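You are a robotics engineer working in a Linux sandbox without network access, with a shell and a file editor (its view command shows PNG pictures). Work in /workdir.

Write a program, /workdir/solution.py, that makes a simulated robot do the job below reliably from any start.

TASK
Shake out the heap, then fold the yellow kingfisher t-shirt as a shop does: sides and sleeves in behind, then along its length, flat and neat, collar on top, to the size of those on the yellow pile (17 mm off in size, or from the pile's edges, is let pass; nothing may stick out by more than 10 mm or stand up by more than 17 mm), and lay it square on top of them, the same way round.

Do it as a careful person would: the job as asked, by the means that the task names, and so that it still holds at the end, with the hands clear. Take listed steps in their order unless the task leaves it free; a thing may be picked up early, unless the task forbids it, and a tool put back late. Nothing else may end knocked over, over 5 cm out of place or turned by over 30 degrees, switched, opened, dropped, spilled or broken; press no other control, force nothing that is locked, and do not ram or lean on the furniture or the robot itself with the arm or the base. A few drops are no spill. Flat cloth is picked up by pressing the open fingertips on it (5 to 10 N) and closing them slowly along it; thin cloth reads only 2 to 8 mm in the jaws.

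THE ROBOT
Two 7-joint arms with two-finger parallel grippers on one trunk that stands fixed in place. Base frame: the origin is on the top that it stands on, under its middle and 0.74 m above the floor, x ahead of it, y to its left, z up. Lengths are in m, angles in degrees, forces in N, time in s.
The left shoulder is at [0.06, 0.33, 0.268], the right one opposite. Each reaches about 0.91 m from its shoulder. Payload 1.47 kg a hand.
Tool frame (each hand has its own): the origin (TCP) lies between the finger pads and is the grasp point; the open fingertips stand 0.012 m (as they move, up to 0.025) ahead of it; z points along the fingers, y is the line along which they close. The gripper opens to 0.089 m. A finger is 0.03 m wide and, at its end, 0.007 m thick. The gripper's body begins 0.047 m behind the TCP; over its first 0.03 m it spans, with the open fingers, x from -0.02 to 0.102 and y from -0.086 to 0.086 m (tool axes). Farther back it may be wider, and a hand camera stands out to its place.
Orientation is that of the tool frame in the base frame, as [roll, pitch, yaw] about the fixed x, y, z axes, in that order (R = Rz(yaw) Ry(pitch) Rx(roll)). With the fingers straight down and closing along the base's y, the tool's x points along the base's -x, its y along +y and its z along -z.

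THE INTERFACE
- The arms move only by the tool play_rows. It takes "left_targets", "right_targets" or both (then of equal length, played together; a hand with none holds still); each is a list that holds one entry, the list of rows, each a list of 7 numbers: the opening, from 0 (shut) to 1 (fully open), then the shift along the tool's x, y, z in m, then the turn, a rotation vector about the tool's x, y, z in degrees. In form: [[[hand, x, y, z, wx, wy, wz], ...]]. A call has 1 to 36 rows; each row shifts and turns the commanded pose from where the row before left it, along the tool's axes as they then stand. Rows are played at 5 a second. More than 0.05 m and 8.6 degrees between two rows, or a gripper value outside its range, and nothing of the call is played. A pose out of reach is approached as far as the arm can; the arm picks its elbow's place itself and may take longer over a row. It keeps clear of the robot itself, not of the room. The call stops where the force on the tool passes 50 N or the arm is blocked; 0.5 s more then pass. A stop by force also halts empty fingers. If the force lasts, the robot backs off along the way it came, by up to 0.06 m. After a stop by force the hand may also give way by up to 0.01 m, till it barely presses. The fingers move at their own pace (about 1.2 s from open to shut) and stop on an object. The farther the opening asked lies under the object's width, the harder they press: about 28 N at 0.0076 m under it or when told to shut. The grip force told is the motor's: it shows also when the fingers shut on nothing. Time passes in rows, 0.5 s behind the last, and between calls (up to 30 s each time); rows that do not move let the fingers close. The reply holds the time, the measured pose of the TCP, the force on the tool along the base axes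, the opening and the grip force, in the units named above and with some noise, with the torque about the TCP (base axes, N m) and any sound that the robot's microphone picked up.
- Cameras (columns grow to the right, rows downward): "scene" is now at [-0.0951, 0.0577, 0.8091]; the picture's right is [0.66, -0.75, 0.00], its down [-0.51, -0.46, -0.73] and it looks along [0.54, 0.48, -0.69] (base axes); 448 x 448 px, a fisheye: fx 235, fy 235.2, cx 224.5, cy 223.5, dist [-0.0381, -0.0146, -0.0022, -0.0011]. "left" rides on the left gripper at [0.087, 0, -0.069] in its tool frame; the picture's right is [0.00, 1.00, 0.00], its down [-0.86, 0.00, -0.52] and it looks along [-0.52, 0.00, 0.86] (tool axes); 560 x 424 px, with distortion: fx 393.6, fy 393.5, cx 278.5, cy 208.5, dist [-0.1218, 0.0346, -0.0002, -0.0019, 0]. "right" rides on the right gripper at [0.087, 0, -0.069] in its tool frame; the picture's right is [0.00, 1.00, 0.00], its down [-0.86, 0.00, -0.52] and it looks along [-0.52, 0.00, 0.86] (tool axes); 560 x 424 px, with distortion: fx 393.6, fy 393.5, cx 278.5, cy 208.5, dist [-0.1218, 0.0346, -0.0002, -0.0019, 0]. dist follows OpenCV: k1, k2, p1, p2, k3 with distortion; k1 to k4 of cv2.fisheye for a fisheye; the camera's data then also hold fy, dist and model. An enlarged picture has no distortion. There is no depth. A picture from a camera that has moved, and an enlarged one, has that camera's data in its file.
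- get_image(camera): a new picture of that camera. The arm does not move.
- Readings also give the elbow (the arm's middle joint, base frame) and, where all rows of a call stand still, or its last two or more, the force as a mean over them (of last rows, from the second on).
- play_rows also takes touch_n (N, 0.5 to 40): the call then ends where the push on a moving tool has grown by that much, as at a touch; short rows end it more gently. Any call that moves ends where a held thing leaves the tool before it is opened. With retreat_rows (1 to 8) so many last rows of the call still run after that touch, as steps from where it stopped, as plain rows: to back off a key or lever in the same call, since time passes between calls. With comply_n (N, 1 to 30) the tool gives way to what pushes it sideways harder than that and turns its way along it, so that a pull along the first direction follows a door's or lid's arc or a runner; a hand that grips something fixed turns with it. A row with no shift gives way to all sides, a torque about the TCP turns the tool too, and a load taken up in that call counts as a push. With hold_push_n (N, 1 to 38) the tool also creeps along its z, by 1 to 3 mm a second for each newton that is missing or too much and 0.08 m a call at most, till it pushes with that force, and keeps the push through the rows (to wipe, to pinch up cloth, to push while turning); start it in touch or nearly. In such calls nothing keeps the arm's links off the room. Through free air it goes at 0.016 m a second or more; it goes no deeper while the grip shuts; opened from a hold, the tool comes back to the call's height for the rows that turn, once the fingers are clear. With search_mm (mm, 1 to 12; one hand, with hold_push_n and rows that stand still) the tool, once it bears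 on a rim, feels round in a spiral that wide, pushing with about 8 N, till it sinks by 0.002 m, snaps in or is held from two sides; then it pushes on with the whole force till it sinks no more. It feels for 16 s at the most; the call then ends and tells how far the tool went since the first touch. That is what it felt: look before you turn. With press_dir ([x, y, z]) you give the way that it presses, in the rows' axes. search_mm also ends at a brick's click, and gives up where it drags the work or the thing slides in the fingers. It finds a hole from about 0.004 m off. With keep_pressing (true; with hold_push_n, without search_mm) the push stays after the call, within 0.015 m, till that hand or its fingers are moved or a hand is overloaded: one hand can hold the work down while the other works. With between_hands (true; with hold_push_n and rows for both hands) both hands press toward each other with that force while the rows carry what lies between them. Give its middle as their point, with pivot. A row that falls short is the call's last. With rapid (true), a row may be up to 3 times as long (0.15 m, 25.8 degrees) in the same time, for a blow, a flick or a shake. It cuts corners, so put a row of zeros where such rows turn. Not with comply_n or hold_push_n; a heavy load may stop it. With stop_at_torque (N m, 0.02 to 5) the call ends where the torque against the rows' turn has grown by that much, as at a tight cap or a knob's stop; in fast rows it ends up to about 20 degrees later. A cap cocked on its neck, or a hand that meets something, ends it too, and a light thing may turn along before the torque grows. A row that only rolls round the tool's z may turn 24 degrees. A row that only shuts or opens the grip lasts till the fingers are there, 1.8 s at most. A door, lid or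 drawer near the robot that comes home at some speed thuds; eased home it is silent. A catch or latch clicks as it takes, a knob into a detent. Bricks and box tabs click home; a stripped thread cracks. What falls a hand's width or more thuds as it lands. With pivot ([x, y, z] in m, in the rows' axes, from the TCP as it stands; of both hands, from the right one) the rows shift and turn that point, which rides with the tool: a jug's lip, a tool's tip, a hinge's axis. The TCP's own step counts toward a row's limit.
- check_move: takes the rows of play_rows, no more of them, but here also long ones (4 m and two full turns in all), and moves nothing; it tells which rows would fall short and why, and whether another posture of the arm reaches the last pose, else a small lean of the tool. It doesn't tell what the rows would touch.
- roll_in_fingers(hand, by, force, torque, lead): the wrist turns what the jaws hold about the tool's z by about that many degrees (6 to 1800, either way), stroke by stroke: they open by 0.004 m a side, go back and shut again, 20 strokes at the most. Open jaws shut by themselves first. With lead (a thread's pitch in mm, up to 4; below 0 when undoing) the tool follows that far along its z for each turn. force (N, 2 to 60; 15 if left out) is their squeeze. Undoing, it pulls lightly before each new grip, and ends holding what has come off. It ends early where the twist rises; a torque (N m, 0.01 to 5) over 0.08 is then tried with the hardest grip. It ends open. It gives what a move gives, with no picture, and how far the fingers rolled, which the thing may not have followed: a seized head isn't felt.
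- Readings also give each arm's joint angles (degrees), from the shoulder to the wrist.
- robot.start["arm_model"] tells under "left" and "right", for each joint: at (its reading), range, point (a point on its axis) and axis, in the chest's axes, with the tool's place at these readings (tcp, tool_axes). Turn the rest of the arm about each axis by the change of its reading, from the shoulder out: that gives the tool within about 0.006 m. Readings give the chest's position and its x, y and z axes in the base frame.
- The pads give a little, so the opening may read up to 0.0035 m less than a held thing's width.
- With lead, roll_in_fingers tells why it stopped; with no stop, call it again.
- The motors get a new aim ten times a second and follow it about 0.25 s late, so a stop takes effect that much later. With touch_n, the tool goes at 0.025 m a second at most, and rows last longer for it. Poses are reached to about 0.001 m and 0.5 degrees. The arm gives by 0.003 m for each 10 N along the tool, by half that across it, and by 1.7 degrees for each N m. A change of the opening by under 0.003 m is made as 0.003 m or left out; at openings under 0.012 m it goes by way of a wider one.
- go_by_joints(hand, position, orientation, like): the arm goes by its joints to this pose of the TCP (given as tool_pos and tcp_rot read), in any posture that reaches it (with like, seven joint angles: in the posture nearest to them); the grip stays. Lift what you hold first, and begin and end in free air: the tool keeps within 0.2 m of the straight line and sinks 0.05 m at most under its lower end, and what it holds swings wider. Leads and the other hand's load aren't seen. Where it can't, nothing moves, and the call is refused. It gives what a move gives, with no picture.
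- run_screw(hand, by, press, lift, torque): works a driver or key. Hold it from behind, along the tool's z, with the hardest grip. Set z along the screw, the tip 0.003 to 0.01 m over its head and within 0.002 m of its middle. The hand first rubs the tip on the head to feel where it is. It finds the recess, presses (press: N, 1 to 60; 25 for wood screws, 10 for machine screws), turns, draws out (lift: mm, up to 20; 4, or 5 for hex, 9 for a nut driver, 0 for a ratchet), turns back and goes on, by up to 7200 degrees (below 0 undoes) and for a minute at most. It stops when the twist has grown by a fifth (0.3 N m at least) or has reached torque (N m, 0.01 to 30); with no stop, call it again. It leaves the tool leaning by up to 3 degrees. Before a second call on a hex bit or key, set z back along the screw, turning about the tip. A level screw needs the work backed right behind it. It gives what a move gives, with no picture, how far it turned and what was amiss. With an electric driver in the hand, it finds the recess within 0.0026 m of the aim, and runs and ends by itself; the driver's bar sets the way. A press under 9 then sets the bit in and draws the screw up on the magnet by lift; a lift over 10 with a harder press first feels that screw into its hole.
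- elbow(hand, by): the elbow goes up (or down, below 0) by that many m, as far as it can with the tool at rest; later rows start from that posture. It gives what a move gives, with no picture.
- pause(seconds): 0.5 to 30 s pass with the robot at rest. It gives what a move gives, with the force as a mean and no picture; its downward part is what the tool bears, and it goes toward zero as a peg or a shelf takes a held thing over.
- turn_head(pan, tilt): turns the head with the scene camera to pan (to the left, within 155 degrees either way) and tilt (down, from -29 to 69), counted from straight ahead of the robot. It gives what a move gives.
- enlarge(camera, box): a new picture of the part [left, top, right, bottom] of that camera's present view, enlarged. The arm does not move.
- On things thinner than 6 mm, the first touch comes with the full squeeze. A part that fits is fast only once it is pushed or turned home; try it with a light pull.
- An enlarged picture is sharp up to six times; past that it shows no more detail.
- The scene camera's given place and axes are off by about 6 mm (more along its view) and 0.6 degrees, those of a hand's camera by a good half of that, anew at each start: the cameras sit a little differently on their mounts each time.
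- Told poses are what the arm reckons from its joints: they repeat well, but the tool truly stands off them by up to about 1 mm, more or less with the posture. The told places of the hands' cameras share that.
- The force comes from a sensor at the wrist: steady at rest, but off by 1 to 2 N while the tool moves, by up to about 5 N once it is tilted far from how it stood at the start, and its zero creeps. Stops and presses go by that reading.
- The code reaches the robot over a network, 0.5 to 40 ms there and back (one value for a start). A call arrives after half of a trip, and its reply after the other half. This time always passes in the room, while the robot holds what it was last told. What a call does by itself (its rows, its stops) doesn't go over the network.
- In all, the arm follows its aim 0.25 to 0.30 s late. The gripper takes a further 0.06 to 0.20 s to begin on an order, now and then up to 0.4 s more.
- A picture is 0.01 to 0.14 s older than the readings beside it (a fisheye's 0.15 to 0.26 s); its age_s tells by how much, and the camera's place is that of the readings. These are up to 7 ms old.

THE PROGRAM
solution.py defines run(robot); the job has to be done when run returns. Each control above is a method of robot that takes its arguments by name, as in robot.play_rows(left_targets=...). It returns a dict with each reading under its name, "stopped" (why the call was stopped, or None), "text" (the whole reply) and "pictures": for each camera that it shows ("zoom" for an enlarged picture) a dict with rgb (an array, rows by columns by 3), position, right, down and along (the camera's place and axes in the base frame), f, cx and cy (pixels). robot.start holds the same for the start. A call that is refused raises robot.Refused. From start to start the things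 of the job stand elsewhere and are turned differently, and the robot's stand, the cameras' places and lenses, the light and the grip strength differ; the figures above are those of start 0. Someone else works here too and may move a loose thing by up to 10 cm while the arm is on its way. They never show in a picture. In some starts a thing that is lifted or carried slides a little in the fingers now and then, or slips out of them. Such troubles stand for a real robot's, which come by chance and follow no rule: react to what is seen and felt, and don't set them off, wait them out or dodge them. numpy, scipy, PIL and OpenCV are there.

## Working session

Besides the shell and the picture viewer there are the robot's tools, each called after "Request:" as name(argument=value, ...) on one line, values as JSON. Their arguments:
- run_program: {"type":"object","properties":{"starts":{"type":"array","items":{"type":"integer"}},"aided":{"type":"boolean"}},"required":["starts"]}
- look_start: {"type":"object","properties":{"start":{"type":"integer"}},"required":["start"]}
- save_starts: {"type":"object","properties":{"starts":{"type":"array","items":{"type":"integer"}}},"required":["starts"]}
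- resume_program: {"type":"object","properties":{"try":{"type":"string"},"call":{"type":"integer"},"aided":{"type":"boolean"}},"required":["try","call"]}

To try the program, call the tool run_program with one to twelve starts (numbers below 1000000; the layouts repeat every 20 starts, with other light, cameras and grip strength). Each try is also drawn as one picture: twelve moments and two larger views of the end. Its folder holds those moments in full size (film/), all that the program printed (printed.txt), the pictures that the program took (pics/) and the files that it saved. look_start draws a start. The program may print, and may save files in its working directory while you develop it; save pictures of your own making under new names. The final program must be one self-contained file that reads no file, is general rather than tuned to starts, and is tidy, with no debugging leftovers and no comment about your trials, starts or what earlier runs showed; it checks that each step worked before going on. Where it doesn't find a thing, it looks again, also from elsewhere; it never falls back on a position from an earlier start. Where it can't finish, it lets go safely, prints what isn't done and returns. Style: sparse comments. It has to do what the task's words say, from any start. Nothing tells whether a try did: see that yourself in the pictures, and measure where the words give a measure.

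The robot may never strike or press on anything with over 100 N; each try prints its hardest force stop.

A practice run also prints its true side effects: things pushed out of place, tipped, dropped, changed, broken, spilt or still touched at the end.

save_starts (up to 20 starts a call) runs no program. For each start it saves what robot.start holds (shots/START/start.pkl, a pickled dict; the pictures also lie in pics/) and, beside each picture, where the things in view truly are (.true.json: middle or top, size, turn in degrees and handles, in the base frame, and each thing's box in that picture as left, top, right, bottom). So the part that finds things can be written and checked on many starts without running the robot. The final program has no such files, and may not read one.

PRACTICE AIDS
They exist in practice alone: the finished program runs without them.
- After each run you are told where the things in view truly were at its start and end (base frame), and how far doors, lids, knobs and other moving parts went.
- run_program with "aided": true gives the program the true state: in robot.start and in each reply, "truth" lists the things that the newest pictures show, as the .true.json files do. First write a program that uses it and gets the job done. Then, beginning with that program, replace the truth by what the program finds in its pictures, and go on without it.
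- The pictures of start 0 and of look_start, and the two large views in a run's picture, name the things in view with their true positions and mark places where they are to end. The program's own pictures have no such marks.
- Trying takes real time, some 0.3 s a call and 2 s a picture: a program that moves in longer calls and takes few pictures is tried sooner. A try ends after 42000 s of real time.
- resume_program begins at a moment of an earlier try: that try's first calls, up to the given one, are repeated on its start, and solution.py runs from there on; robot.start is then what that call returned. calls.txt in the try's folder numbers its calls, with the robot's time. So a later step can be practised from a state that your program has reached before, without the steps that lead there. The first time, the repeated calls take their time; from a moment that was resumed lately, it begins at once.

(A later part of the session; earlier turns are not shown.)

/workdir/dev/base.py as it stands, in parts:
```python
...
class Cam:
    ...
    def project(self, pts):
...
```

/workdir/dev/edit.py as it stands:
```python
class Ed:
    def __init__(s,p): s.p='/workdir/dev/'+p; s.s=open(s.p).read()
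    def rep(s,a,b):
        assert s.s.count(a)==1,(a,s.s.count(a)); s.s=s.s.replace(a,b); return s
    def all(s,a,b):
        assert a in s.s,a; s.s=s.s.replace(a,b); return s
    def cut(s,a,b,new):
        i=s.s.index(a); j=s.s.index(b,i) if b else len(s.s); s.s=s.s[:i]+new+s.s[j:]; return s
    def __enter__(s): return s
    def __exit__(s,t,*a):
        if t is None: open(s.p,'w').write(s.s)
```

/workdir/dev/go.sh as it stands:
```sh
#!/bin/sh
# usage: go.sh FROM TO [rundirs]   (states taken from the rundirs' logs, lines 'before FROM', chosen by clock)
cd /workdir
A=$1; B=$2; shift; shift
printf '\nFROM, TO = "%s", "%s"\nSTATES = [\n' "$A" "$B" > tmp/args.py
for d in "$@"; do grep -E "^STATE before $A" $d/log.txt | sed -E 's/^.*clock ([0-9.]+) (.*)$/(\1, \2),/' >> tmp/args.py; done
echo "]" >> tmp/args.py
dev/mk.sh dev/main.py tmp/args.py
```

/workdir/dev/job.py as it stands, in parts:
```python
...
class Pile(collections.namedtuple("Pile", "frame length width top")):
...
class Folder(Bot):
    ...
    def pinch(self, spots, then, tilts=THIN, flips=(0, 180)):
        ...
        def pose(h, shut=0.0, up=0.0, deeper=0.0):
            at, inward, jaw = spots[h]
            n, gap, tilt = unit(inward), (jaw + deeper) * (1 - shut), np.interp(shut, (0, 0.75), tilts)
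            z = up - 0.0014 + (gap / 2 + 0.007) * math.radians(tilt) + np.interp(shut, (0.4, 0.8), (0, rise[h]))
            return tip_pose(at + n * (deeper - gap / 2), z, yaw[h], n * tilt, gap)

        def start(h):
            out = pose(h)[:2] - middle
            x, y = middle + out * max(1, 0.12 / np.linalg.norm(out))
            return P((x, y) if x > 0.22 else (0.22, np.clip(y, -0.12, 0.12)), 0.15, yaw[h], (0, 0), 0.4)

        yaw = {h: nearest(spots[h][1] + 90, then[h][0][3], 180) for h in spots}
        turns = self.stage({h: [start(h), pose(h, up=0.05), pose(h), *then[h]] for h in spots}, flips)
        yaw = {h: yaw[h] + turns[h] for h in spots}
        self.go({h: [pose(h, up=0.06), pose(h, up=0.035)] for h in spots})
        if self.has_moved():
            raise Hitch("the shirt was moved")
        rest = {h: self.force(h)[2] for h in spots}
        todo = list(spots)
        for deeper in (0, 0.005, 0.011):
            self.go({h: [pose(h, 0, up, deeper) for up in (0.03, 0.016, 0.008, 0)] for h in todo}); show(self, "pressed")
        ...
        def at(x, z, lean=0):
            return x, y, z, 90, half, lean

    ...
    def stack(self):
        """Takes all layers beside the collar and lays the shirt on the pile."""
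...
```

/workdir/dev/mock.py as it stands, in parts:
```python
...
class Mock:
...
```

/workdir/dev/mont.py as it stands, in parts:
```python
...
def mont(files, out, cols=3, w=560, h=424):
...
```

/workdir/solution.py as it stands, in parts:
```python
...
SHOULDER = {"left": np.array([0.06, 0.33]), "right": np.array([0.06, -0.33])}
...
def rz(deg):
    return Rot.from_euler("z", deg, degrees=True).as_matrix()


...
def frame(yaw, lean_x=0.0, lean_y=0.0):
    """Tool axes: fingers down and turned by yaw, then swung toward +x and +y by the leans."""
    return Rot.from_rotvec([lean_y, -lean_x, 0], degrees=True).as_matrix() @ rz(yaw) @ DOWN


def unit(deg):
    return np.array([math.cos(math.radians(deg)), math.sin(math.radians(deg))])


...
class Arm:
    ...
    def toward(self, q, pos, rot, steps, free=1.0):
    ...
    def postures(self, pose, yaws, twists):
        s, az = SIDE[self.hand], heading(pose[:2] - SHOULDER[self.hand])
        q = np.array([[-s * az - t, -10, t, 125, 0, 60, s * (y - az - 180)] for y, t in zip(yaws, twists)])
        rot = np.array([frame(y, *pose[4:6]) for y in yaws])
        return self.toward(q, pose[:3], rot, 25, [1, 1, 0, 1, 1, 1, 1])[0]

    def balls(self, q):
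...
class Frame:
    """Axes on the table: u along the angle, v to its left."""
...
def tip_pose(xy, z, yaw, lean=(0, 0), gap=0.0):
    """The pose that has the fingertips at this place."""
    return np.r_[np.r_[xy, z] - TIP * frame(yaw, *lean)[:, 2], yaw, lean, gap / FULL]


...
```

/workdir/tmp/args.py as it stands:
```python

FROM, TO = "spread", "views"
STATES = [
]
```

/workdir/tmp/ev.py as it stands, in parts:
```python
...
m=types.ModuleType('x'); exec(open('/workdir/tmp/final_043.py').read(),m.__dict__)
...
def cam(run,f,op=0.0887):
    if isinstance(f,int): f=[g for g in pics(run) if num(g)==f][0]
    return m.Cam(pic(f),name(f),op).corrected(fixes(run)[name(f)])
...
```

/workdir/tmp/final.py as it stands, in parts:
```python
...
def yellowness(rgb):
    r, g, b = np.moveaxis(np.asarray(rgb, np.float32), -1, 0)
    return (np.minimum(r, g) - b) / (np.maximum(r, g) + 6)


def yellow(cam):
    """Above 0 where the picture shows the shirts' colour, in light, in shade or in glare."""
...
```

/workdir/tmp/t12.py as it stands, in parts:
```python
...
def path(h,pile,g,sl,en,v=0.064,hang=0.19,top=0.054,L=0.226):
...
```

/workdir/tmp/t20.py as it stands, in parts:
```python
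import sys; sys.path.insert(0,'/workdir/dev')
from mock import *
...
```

```bash
cd /workdir && python3 - <<'EOF'
import sys; sys.path.insert(0,'/workdir/dev')
from edit import Ed
with Ed('job.py') as e:
    e.rep("[start(h), pose(h, up=0.05), pose(h), *then[h]]","[start(h), pose(h, up=0.05), pose(h), pose(h, 1), *then[h]]")
EOF
dev/go.sh spread views
cat > tmp/t56.py <<'EOF'
import sys; sys.path.insert(0,'/workdir/tmp')
import types,numpy as np
src=open('/workdir/solution.py').read()
from t20 import *
class Done(Exception): pass
def parts(A,q,rows,turn,mod):
    q=q[None]; out=[]; qs=[]
    for row in rows:
        q,miss=A.toward(q,row[:3],(mod.frame(*row[3:6])@mod.rz(-turn))[None],3); c=A.balls(q)
        joints=np.minimum(q-A.range[:,0],A.range[:,1]-q).min(1)
        base=(np.linalg.norm(c[...,:2]-mod.SHOULDER[A.hand],axis=2)-A.RADII)[:,A.HAND:]-0.07
        out.append(np.array([0.1-10*miss,0.002*(joints-4),0.003*(q[:,3]-22),0.003*(np.abs(q[:,5])-6),c[:,A.ELBOW,0]-mod.WALL_X,c[:,A.ELBOW,2]-0.3,c[:,-1,2]-0.02,base.min(1),(np.linalg.norm(c[...,:2],axis=2)-A.RADII).min(1)-0.04])[:,0]); qs.append(q[0])
    return np.array(out),np.array(qs)
N='miss joints j4 j6 wall elbz camz base pole'.split()
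for x,tilts in eval(sys.argv[1]):
    mod=types.ModuleType('x'); exec(src,mod.__dict__); mod.show=mod.log=lambda *a,**k:None; mod.dbg_look=lambda *a:0; mod.FOLDED=tilts
    cp=mod.choose_postures
    def spy(arms,rows,flips,sh):
        ch,room=cp(arms,rows,flips,sh); s=''
        for h in rows:
            o,qs=parts(arms[h],ch[h][0],rows[h],ch[h][1],mod); r=np.array(rows[h])
            k=[i for i in range(len(r)) if r[i,6]<1e-6][0]; i,j=np.unravel_index(o.argmin(),o.shape)
            s+=' | %s tw %3.0f shut J4 %3.0f J6 %3.0f J5 %4.0f; least %s %3.0f at %2d/%d(k%d)'%(h[0],ch[h][0][2],qs[k,3],qs[k,5],qs[k,4],N[j],o[i,j]*1e3,i,len(r),k)
        print(tag,'room %3.0f'%(room*1e3),s); raise Done
    mod.choose_postures=spy
    for pk in ((x,-0.013,-8),(x,0.017,5),(x-0.01,-0.066,-4)):
        for pl in ((0.368, 0.393, -4.0),(0.34, 0.417, 14.0),(0.337, 0.412, -9.0)):
            tag='%s %.3f %6.3f %2d pile %3d'%(tilts,*pk,pl[2])
            j=mod.Folder(Mock()); j.pile=mod.Pile(mod.Frame(pl[:2],pl[2]),0.22,0.18,0.047); j.lower_half=0.21
            j.find_pile=lambda:0; j.survey=lambda z=0: None; j.outline=np.array([[0.3,0],[0.4,0],[0.4,0.1]]); j.look_down=lambda *a: None; j.park=lambda *a:0
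            mod.folded_shirt=lambda *a: (mod.Frame(pk[:2],pk[2]),0.223,0.185)
            try: j.stack()
            except Done: pass
EOF
python3 tmp/t56.py "[(0.345,(8,12)),(0.345,(10,18)),(0.375,(10,18))]"
```

```text
(8, 12) 0.345 -0.013 -8 pile  -4 room   5  | l tw -25 shut J4 161 J6   8 J5  -30; least j6   5 at  7/44(k7) | r tw   0 shut J4 162 J6  12 J5  -36; least joints  13 at  7/44(k7)
(8, 12) 0.345 -0.013 -8 pile  14 room   5  | l tw -25 shut J4 161 J6   8 J5  -30; least j6   5 at  7/45(k7) | r tw   0 shut J4 162 J6  12 J5  -36; least joints  13 at  7/45(k7)
(8, 12) 0.345 -0.013 -8 pile  -9 room   4  | l tw -25 shut J4 161 J6   8 J5  -30; least j6   5 at  7/44(k7) | r tw   0 shut J4 162 J6  12 J5  -36; least joints   4 at 35/44(k7)
(8, 12) 0.345  0.017  5 pile  -4 room   9  | l tw -25 shut J4 163 J6  12 J5  -41; least joints  17 at  7/43(k7) | r tw   0 shut J4 160 J6   9 J5  -34; least j6   9 at  8/43(k7)
(8, 12) 0.345  0.017  5 pile  14 room   9  | l tw   0 shut J4 164 J6  11 J5  -36; least j6  13 at  8/44(k7) | r tw   0 shut J4 160 J6   9 J5  -34; least j6   9 at  8/44(k7)
(8, 12) 0.345  0.017  5 pile  -9 room   6  | l tw -25 shut J4 163 J6  12 J5  -41; least joints  17 at  7/43(k7) | r tw   0 shut J4 160 J6   9 J5  -34; least joints   6 at 34/43(k7)
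(8, 12) 0.335 -0.066 -4 pile  -4 room   1  | l tw -25 shut J4 154 J6  11 J5  -21; least j6  16 at  7/45(k7) | r tw   0 shut J4 174 J6   6 J5  -19; least joints   1 at  9/45(k7)
(8, 12) 0.335 -0.066 -4 pile  14 room   1  | l tw -25 shut J4 154 J6  11 J5  -21; least wall   5 at 39/46(k7) | r tw   0 shut J4 174 J6   6 J5  -19; least joints   1 at  9/46(k7)
(8, 12) 0.335 -0.066 -4 pile  -9 room   1  | l tw -25 shut J4 154 J6  11 J5  -21; least j6  16 at  7/45(k7) | r tw   0 shut J4 174 J6   6 J5  -19; least joints   1 at  9/45(k7)
(10, 18) 0.345 -0.013 -8 pile  -4 room -12  | l tw -50 shut J4 161 J6   2 J5  -65; least j6 -12 at  7/44(k7) | r tw  25 shut J4 166 J6   4 J5  -27; least j6  -7 at  7/44(k7)
(10, 18) 0.345 -0.013 -8 pile  14 room -12  | l tw -50 shut J4 161 J6   2 J5  -65; least j6 -12 at  7/45(k7) | r tw  25 shut J4 166 J6   4 J5  -27; least j6  -7 at  7/45(k7)
(10, 18) 0.345 -0.013 -8 pile  -9 room -13  | l tw -50 shut J4 161 J6   2 J5  -65; least j6 -12 at  7/44(k7) | r tw  25 shut J4 166 J6   4 J5  -27; least joints -13 at 35/44(k7)
(10, 18) 0.345  0.017  5 pile  -4 room -35  | l tw -25 shut J4 163 J6  11 J5  -68; least joints -35 at  7/43(k7) | r tw -25 shut J4 159 J6   6 J5  -68; least joints -14 at  7/43(k7)
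(10, 18) 0.345  0.017  5 pile  14 room -15  | l tw  25 shut J4 169 J6   1 J5  -18; least j6 -15 at  7/44(k7) | r tw -25 shut J4 159 J6   6 J5  -68; least joints -14 at  7/44(k7)
(10, 18) 0.345  0.017  5 pile  -9 room -35  | l tw -25 shut J4 163 J6  11 J5  -68; least joints -35 at  7/43(k7) | r tw  50 shut J4 162 J6   1 J5   49; least joints -29 at 34/43(k7)
(10, 18) 0.335 -0.066 -4 pile  -4 room -22  | l tw -25 shut J4 154 J6   8 J5  -52; least joints  -5 at  7/45(k7) | r tw  25 shut J4 177 J6  -2 J5   23; least wall -22 at  1/45(k7)
(10, 18) 0.335 -0.066 -4 pile  14 room -22  | l tw -25 shut J4 154 J6   8 J5  -52; least joints  -5 at  7/46(k7) | r tw  25 shut J4 177 J6  -2 J5   23; least wall -22 at  1/46(k7)
(10, 18) 0.335 -0.066 -4 pile  -9 room -22  | l tw -25 shut J4 154 J6   8 J5  -52; least joints  -5 at  7/45(k7) | r tw  25 shut J4 177 J6  -2 J5   23; least joints -22 at 36/45(k7)
(10, 18) 0.375 -0.013 -8 pile  -4 room -21  | l tw -50 shut J4 163 J6  -3 J5  -23; least j6  -9 at  7/44(k7) | r tw  50 shut J4 161 J6   6 J5   48; least joints -21 at 35/44(k7)
(10, 18) 0.375 -0.013 -8 pile  14 room  -9  | l tw -50 shut J4 163 J6  -3 J5  -23; least j6  -9 at  7/45(k7) | r tw  50 shut J4 161 J6   6 J5   48; least wall  -2 at  0/45(k7)
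(10, 18) 0.375 -0.013 -8 pile  -9 room -31  | l tw -50 shut J4 163 J6  -3 J5  -23; least j6  -9 at  7/44(k7) | r tw  50 shut J4 161 J6   6 J5   48; least joints -31 at 35/44(k7)
(10, 18) 0.375  0.017  5 pile  -4 room -20  | l tw -50 shut J4 160 J6   8 J5  -64; least joints -20 at  7/43(k7) | r tw -25 shut J4 157 J6   3 J5  -61; least miss -13 at  8/43(k7)
(10, 18) 0.375  0.017  5 pile  14 room -20  | l tw -50 shut J4 160 J6   8 J5  -64; least joints -20 at  7/44(k7) | r tw -25 shut J4 157 J6   3 J5  -61; least miss -13 at  8/44(k7)
(10, 18) 0.375  0.017  5 pile  -9 room -20  | l tw -50 shut J4 160 J6   8 J5  -64; least joints -20 at  7/43(k7) | r tw -25 shut J4 157 J6   3 J5  -61; least pole -15 at 36/43(k7)
(10, 18) 0.365 -0.066 -4 pile  -4 room -28  | l tw -50 shut J4 155 J6   2 J5    0; least j6 -11 at  7/45(k7) | r tw -25 shut J4 166 J6   6 J5  -79; least joints -28 at  7/45(k7)
(10, 18) 0.365 -0.066 -4 pile  14 room -28  | l tw -25 shut J4 153 J6   5 J5  -42; least j6  -2 at  7/46(k7) | r tw -25 shut J4 166 J6   6 J5  -79; least joints -28 at  7/46(k7)
(10, 18) 0.365 -0.066 -4 pile  -9 room -28  | l tw -25 shut J4 153 J6   5 J5  -42; least j6  -2 at  7/45(k7) | r tw -25 shut J4 166 J6   6 J5  -79; least joints -28 at  7/45(k7)
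```

```bash
cd /workdir && cat > tmp/t57.py <<'EOF'
import sys; sys.path.insert(0,'/workdir/tmp')
import types,numpy as np
src=open('/workdir/solution.py').read()
from t20 import *
mod=types.ModuleType('x'); exec(src,mod.__dict__); mod.show=mod.log=lambda *a,**k:None
j=mod.Folder(Mock()); A=j.arms['left']
for y in (0.07,0.0):
  for tilt in (12,18):
    for x in (0.22,0.25,0.28,0.31,0.34,0.37,0.40,0.43):
        p=mod.tip_pose(np.array([x,y]),0.004,252,mod.unit(-18)*tilt,0)
        tw=np.array([-60,-30,0,30.]); q=A.postures(p,np.full(4,252.),tw); c=A.balls(q)
        print(y,tilt,x,' | '.join('J2 %4.0f J4 %3.0f J5 %4.0f J6 %3.0f J7 %4.0f e %5.2f'%(*k[[1,3,4,5,6]],e) for k,e in zip(q,c[:,5,0])))
EOF
python3 tmp/t57.py
```

```text
0.07 12 0.22 J2  -11 J4 165 J5  -59 J6  19 J7  180 e  0.11 | J2   -7 J4 167 J5  -49 J6  14 J7  173 e  0.09 | J2   -7 J4 168 J5  -39 J6  12 J7  166 e  0.07 | J2   -8 J4 169 J5  -23 J6  10 J7  155 e  0.05
0.07 12 0.25 J2   -7 J4 164 J5  -53 J6  15 J7  171 e  0.11 | J2   -5 J4 165 J5  -44 J6  12 J7  165 e  0.09 | J2   -4 J4 166 J5  -38 J6  11 J7  160 e  0.08 | J2   -5 J4 166 J5  -28 J6   9 J7  153 e  0.07
0.07 12 0.28 J2   -2 J4 162 J5  -42 J6  11 J7  158 e  0.10 | J2   -2 J4 162 J5  -38 J6  11 J7  155 e  0.09 | J2   -1 J4 163 J5  -35 J6  10 J7  154 e  0.09 | J2   -2 J4 163 J5  -32 J6  10 J7  151 e  0.09
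0.07 12 0.31 J2    3 J4 160 J5  -23 J6   9 J7  140 e  0.09 | J2    2 J4 160 J5  -29 J6   9 J7  145 e  0.10 | J2    1 J4 159 J5  -32 J6  10 J7  147 e  0.10 | J2    2 J4 159 J5  -36 J6  10 J7  150 e  0.11
0.07 12 0.34 J2   10 J4 157 J5   13 J6   8 J7  110 e  0.08 | J2    5 J4 157 J5  -18 J6   9 J7  133 e  0.11 | J2    4 J4 156 J5  -28 J6  10 J7  140 e  0.12 | J2    5 J4 155 J5  -38 J6  11 J7  148 e  0.13
0.07 12 0.37 J2   19 J4 150 J5   43 J6  14 J7   84 e  0.06 | J2    8 J4 153 J5   -5 J6   9 J7  120 e  0.11 | J2    7 J4 152 J5  -24 J6  10 J7  134 e  0.13 | J2    9 J4 151 J5  -39 J6  13 J7  145 e  0.15
0.07 12 0.4 J2   25 J4 144 J5   53 J6  19 J7   74 e  0.06 | J2   12 J4 148 J5    7 J6  10 J7  108 e  0.12 | J2   10 J4 148 J5  -20 J6  11 J7  128 e  0.14 | J2   13 J4 146 J5  -40 J6  15 J7  143 e  0.17
0.07 12 0.43 J2   31 J4 139 J5   58 J6  24 J7   68 e  0.07 | J2   16 J4 143 J5   16 J6  12 J7   98 e  0.13 | J2   14 J4 143 J5  -16 J6  12 J7  122 e  0.16 | J2   16 J4 141 J5  -40 J6  16 J7  140 e  0.19
0.07 18 0.22 J2  -12 J4 166 J5  -77 J6  21 J7  199 e  0.12 | J2   -7 J4 167 J5  -71 J6  15 J7  195 e  0.09 | J2   -7 J4 167 J5  -67 J6  12 J7  192 e  0.07 | J2   -8 J4 169 J5  -59 J6   8 J7  186 e  0.05
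0.07 18 0.25 J2   -7 J4 164 J5  -76 J6  15 J7  193 e  0.11 | J2   -4 J4 164 J5  -71 J6  12 J7  190 e  0.09 | J2   -4 J4 165 J5  -69 J6  10 J7  188 e  0.08 | J2   -5 J4 165 J5  -65 J6   8 J7  185 e  0.07
0.07 18 0.28 J2   -1 J4 161 J5  -71 J6  10 J7  185 e  0.10 | J2   -1 J4 161 J5  -70 J6   9 J7  184 e  0.10 | J2   -1 J4 162 J5  -69 J6   8 J7  184 e  0.09 | J2   -1 J4 162 J5  -68 J6   8 J7  183 e  0.09
0.07 18 0.31 J2    4 J4 159 J5  -61 J6   4 J7  174 e  0.10 | J2    2 J4 159 J5  -66 J6   6 J7  177 e  0.10 | J2    2 J4 158 J5  -68 J6   7 J7  179 e  0.11 | J2    3 J4 158 J5  -70 J6   8 J7  180 e  0.11
0.07 18 0.34 J2    8 J4 159 J5  -37 J6   0 J7  151 e  0.09 | J2    5 J4 156 J5  -58 J6   4 J7  167 e  0.11 | J2    5 J4 155 J5  -65 J6   6 J7  172 e  0.12 | J2    6 J4 154 J5  -70 J6   9 J7  176 e  0.13
0.07 18 0.37 J2   10 J4 159 J5   -5 J6  -0 J7  123 e  0.09 | J2    8 J4 154 J5  -45 J6   2 J7  154 e  0.12 | J2    8 J4 152 J5  -60 J6   6 J7  165 e  0.14 | J2   10 J4 150 J5  -69 J6  10 J7  171 e  0.15
0.07 18 0.4 J2   28 J4 146 J5   71 J6  13 J7   61 e  0.04 | J2   12 J4 152 J5  -23 J6   1 J7  133 e  0.13 | J2   11 J4 149 J5  -53 J6   5 J7  157 e  0.15 | J2   13 J4 146 J5  -67 J6  11 J7  167 e  0.17
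0.07 18 0.43 J2   33 J4 141 J5   73 J6  18 J7   58 e  0.05 | J2   16 J4 148 J5   12 J6   2 J7  103 e  0.13 | J2   14 J4 145 J5  -46 J6   5 J7  147 e  0.16 | J2   17 J4 142 J5  -65 J6  12 J7  161 e  0.19
0.0 12 0.22 J2    5 J4 157 J5  -20 J6  13 J7  158 e  0.06 | J2    3 J4 156 J5  -30 J6  15 J7  165 e  0.08 | J2    3 J4 156 J5  -34 J6  15 J7  169 e  0.09 | J2    4 J4 155 J5  -39 J6  17 J7  172 e  0.10
0.0 12 0.25 J2    9 J4 155 J5   -4 J6  12 J7  142 e  0.05 | J2    5 J4 154 J5  -25 J6  13 J7  157 e  0.09 | J2    5 J4 154 J5  -33 J6  15 J7  163 e  0.10 | J2    6 J4 153 J5  -40 J6  17 J7  169 e  0.11
0.0 12 0.28 J2   15 J4 152 J5   19 J6  13 J7  120 e  0.04 | J2    8 J4 152 J5  -18 J6  13 J7  148 e  0.09 | J2    7 J4 151 J5  -31 J6  14 J7  157 e  0.11 | J2    8 J4 150 J5  -42 J6  17 J7  165 e  0.13
0.0 12 0.31 J2   22 J4 148 J5   38 J6  16 J7  103 e  0.03 | J2   10 J4 150 J5  -11 J6  12 J7  139 e  0.09 | J2    9 J4 149 J5  -29 J6  14 J7  152 e  0.12 | J2   11 J4 147 J5  -43 J6  18 J7  162 e  0.14
0.0 12 0.34 J2   27 J4 143 J5   47 J6  20 J7   92 e  0.02 | J2   13 J4 146 J5   -3 J6  13 J7  129 e  0.10 | J2   11 J4 145 J5  -26 J6  14 J7  146 e  0.13 | J2   14 J4 144 J5  -43 J6  18 J7  159 e  0.16
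0.0 12 0.37 J2   32 J4 138 J5   53 J6  24 J7   85 e  0.03 | J2   16 J4 143 J5    5 J6  13 J7  119 e  0.11 | J2   14 J4 142 J5  -23 J6  15 J7  140 e  0.14 | J2   17 J4 140 J5  -43 J6  20 J7  155 e  0.18
0.0 12 0.4 J2   36 J4 134 J5   57 J6  28 J7   79 e  0.03 | J2   19 J4 138 J5   12 J6  15 J7  111 e  0.11 | J2   17 J4 138 J5  -20 J6  16 J7  135 e  0.16 | J2   20 J4 136 J5  -43 J6  21 J7  152 e  0.19
0.0 12 0.43 J2   40 J4 129 J5   59 J6  31 J7   75 e  0.05 | J2   23 J4 133 J5   18 J6  17 J7  104 e  0.12 | J2   19 J4 133 J5  -17 J6  17 J7  130 e  0.17 | J2   23 J4 131 J5  -43 J6  23 J7  148 e  0.21
0.0 18 0.22 J2    5 J4 157 J5  -48 J6  12 J7  184 e  0.07 | J2    3 J4 156 J5  -54 J6  14 J7  188 e  0.08 | J2    3 J4 156 J5  -57 J6  15 J7  191 e  0.09 | J2    4 J4 155 J5  -60 J6  17 J7  193 e  0.10
0.0 18 0.25 J2    8 J4 156 J5  -39 J6   8 J7  173 e  0.06 | J2    5 J4 155 J5  -52 J6  12 J7  182 e  0.09 | J2    5 J4 154 J5  -57 J6  14 J7  186 e  0.10 | J2    6 J4 153 J5  -62 J6  16 J7  189 e  0.11
0.0 18 0.28 J2   12 J4 156 J5  -19 J6   5 J7  153 e  0.05 | J2    7 J4 153 J5  -49 J6  10 J7  175 e  0.09 | J2    7 J4 152 J5  -57 J6  13 J7  181 e  0.11 | J2    8 J4 151 J5  -63 J6  16 J7  186 e  0.13
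0.0 18 0.31 J2   24 J4 150 J5   46 J6   9 J7  100 e  0.01 | J2   10 J4 151 J5  -42 J6   8 J7  167 e  0.10 | J2    9 J4 149 J5  -55 J6  12 J7  176 e  0.12 | J2   11 J4 148 J5  -64 J6  16 J7  182 e  0.14
0.0 18 0.34 J2   30 J4 145 J5   58 J6  13 J7   86 e  0.00 | J2   12 J4 149 J5  -33 J6   6 J7  156 e  0.11 | J2   11 J4 146 J5  -53 J6  11 J7  170 e  0.13 | J2   14 J4 144 J5  -64 J6  17 J7  178 e  0.16
0.0 18 0.37 J2   34 J4 141 J5   64 J6  17 J7   79 e  0.01 | J2   15 J4 146 J5  -20 J6   6 J7  142 e  0.11 | J2   14 J4 143 J5  -49 J6  10 J7  164 e  0.15 | J2   16 J4 141 J5  -64 J6  17 J7  174 e  0.18
0.0 18 0.4 J2   38 J4 137 J5   67 J6  21 J7   74 e  0.02 | J2   18 J4 143 J5   -4 J6   6 J7  126 e  0.11 | J2   16 J4 140 J5  -44 J6  10 J7  157 e  0.16 | J2   19 J4 137 J5  -63 J6  18 J7  170 e  0.19
0.0 18 0.43 J2   41 J4 132 J5   69 J6  24 J7   70 e  0.03 | J2   22 J4 138 J5   11 J6   7 J7  111 e  0.12 | J2   19 J4 136 J5  -39 J6  11 J7  150 e  0.17 | J2   22 J4 133 J5  -61 J6  19 J7  165 e  0.21
```

```bash
cd /workdir && python3 tmp/t56.py "[(0.345,(12,12)),(0.345,(14,11)),(0.335,(14,11))]" | cut -c1-190
```

```text
(12, 12) 0.345 -0.013 -8 pile  -4 room   5  | l tw -25 shut J4 161 J6   8 J5  -30; least j6   5 at  7/44(k7) | r tw   0 shut J4 163 J6  12 J5  -36; least joints  13 at 35/44(k7)
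(12, 12) 0.345 -0.013 -8 pile  14 room   5  | l tw -25 shut J4 161 J6   8 J5  -30; least j6   5 at  7/45(k7) | r tw   0 shut J4 163 J6  12 J5  -36; least joints  13 at  6/45(k7)
(12, 12) 0.345 -0.013 -8 pile  -9 room  -0  | l tw -25 shut J4 161 J6   8 J5  -30; least j6   5 at  7/44(k7) | r tw   0 shut J4 163 J6  12 J5  -36; least joints  -0 at 35/44(k7)
(12, 12) 0.345  0.017  5 pile  -4 room   8  | l tw -25 shut J4 163 J6  12 J5  -40; least joints   8 at  6/43(k7) | r tw   0 shut J4 160 J6   9 J5  -34; least j6   8 at  8/43(k7)
(12, 12) 0.345  0.017  5 pile  14 room   5  | l tw -25 shut J4 163 J6  12 J5  -40; least wall   5 at 37/44(k7) | r tw   0 shut J4 160 J6   9 J5  -34; least j6   8 at  8/44(k7)
(12, 12) 0.345  0.017  5 pile  -9 room  -0  | l tw -25 shut J4 163 J6  12 J5  -40; least joints   8 at  6/43(k7) | r tw   0 shut J4 160 J6   9 J5  -34; least joints  -0 at 34/43(k7)
(12, 12) 0.335 -0.066 -4 pile  -4 room  -2  | l tw -50 shut J4 155 J6  10 J5   -4; least miss   6 at  9/45(k7) | r tw   0 shut J4 174 J6   6 J5  -16; least joints  -2 at  5/45(k7)
(12, 12) 0.335 -0.066 -4 pile  14 room  -2  | l tw -25 shut J4 154 J6  12 J5  -24; least wall  11 at 38/46(k7) | r tw   0 shut J4 174 J6   6 J5  -16; least joints  -2 at  5/46(k7)
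(12, 12) 0.335 -0.066 -4 pile  -9 room  -2  | l tw -25 shut J4 154 J6  12 J5  -24; least j6  17 at  7/45(k7) | r tw   0 shut J4 174 J6   6 J5  -16; least joints  -2 at  5/45(k7)
(14, 11) 0.345 -0.013 -8 pile  -4 room -17  | l tw -50 shut J4 161 J6   8 J5  -20; least miss -17 at  8/44(k7) | r tw   0 shut J4 162 J6  13 J5  -31; least joints   1 at  6/44(k7)
(14, 11) 0.345 -0.013 -8 pile  14 room   3  | l tw -25 shut J4 161 J6   9 J5  -25; least j6   3 at  6/45(k7) | r tw  25 shut J4 164 J6  11 J5  -12; least j6   7 at  6/45(k7)
(14, 11) 0.345 -0.013 -8 pile  -9 room  -2  | l tw -25 shut J4 161 J6   9 J5  -25; least j6   3 at  6/44(k7) | r tw   0 shut J4 162 J6  13 J5  -31; least joints  -2 at 35/44(k7)
(14, 11) 0.345  0.017  5 pile  -4 room  -6  | l tw -25 shut J4 163 J6  12 J5  -35; least joints  -6 at  6/43(k7) | r tw   0 shut J4 160 J6  10 J5  -30; least j6   4 at  6/43(k7)
(14, 11) 0.345  0.017  5 pile  14 room   4  | l tw   0 shut J4 164 J6  11 J5  -29; least j6   9 at  6/44(k7) | r tw   0 shut J4 160 J6  10 J5  -30; least j6   4 at  6/44(k7)
(14, 11) 0.345  0.017  5 pile  -9 room  -6  | l tw -25 shut J4 163 J6  12 J5  -35; least joints  -6 at  6/43(k7) | r tw   0 shut J4 160 J6  10 J5  -30; least joints  -3 at 34/43(k7)
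(14, 11) 0.335 -0.066 -4 pile  -4 room  -4  | l tw -50 shut J4 154 J6  12 J5   -6; least j6  11 at  6/45(k7) | r tw   0 shut J4 174 J6   7 J5  -13; least joints  -4 at  5/45(k7)
(14, 11) 0.335 -0.066 -4 pile  14 room  -1  | l tw -25 shut J4 153 J6  13 J5  -21; least wall  14 at 38/46(k7) | r tw -25 shut J4 171 J6  11 J5  -44; least pole  -1 at 42/46(k7)
(14, 11) 0.335 -0.066 -4 pile  -9 room  -4  | l tw -25 shut J4 153 J6  13 J5  -21; least j6  16 at  6/45(k7) | r tw   0 shut J4 174 J6   7 J5  -13; least joints  -4 at  5/45(k7)
(14, 11) 0.335 -0.013 -8 pile  -4 room   0  | l tw -50 shut J4 162 J6   9 J5  -30; least joints   7 at  6/44(k7) | r tw   0 shut J4 164 J6  12 J5  -30; least joints   0 at  6/44(k7)
(14, 11) 0.335 -0.013 -8 pile  14 room   5  | l tw -25 shut J4 162 J6   9 J5  -28; least j6   5 at  6/45(k7) | r tw  25 shut J4 165 J6  11 J5   -7; least j6   8 at  6/45(k7)
(14, 11) 0.335 -0.013 -8 pile  -9 room  -2  | l tw -50 shut J4 162 J6   9 J5  -30; least joints   7 at  6/44(k7) | r tw   0 shut J4 164 J6  12 J5  -30; least joints  -2 at 35/44(k7)
(14, 11) 0.335  0.017  5 pile  -4 room -10  | l tw -25 shut J4 164 J6  12 J5  -37; least joints -10 at  6/43(k7) | r tw   0 shut J4 161 J6  10 J5  -29; least j6   4 at  6/43(k7)
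(14, 11) 0.335  0.017  5 pile  14 room   4  | l tw   0 shut J4 165 J6  11 J5  -28; least j6   9 at  6/44(k7) | r tw   0 shut J4 161 J6  10 J5  -29; least j6   4 at  6/44(k7)
(14, 11) 0.335  0.017  5 pile  -9 room -10  | l tw -25 shut J4 164 J6  12 J5  -37; least joints -10 at  6/43(k7) | r tw   0 shut J4 161 J6  10 J5  -29; least joints  -2 at 34/43(k7)
(14, 11) 0.325 -0.066 -4 pile  -4 room  -6  | l tw -50 shut J4 155 J6  12 J5   -8; least joints   9 at  4/45(k7) | r tw   0 shut J4 175 J6   8 J5  -18; least joints  -6 at  5/45(k7)
(14, 11) 0.325 -0.066 -4 pile  14 room  -5  | l tw -25 shut J4 154 J6  13 J5  -23; least wall  11 at 39/46(k7) | r tw  25 shut J4 175 J6   8 J5   17; least joints  -5 at  6/46(k7)
(14, 11) 0.325 -0.066 -4 pile  -9 room  -6  | l tw -25 shut J4 154 J6  13 J5  -23; least joints  11 at  6/45(k7) | r tw   0 shut J4 175 J6   8 J5  -18; least joints  -6 at  5/45(k7)
```

```bash
cd /workdir && cp runs/043_start517/fix.pkl runs/044_start517/ && cat > tmp/t58.py <<'EOF'
import sys; sys.path.insert(0,'/workdir/tmp'); sys.path.insert(0,'/workdir/dev')
from t50 import *
run='044_start517'; f=m.Frame((0.3464,-0.0033),-2.4); line=-0.2305/2+0.0562; ims=[]
for n,s in ((207,1),(211,1),(215,1),(208,-1),(212,-1),(216,-1)):
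    c=cam(run,n,0.005); im=np.ascontiguousarray(c.rgb[:,:,::-1]); y=m.yellow(c)>0; y2=m.yellowness(cv2.GaussianBlur(c.rgb,(0,0),1.5))>0.4
    for mask,col in ((y,(255,0,0)),(y2,(0,0,255))):
        cv2.drawContours(im,cv2.findContours(mask.astype(np.uint8),cv2.RETR_LIST,cv2.CHAIN_APPROX_NONE)[0],-1,col,1)
    for u0,u1 in ((-0.035,-0.015),(-0.015,0.005),(0.005,0.025)):
        q=c.project([(*f.at(line+u,s*v),0.003) for u,v in ((u0,0.05),(u1,0.05),(u1,0.085),(u0,0.085))])
        cv2.polylines(im,[q.round().astype(np.int32)],True,(255,255,255),1)
    ims.append(im)
mont.mont(ims,'/workdir/tmp/m.jpg',3,560,424)
EOF
python3 tmp/t58.py
```

```text
(no output)
```

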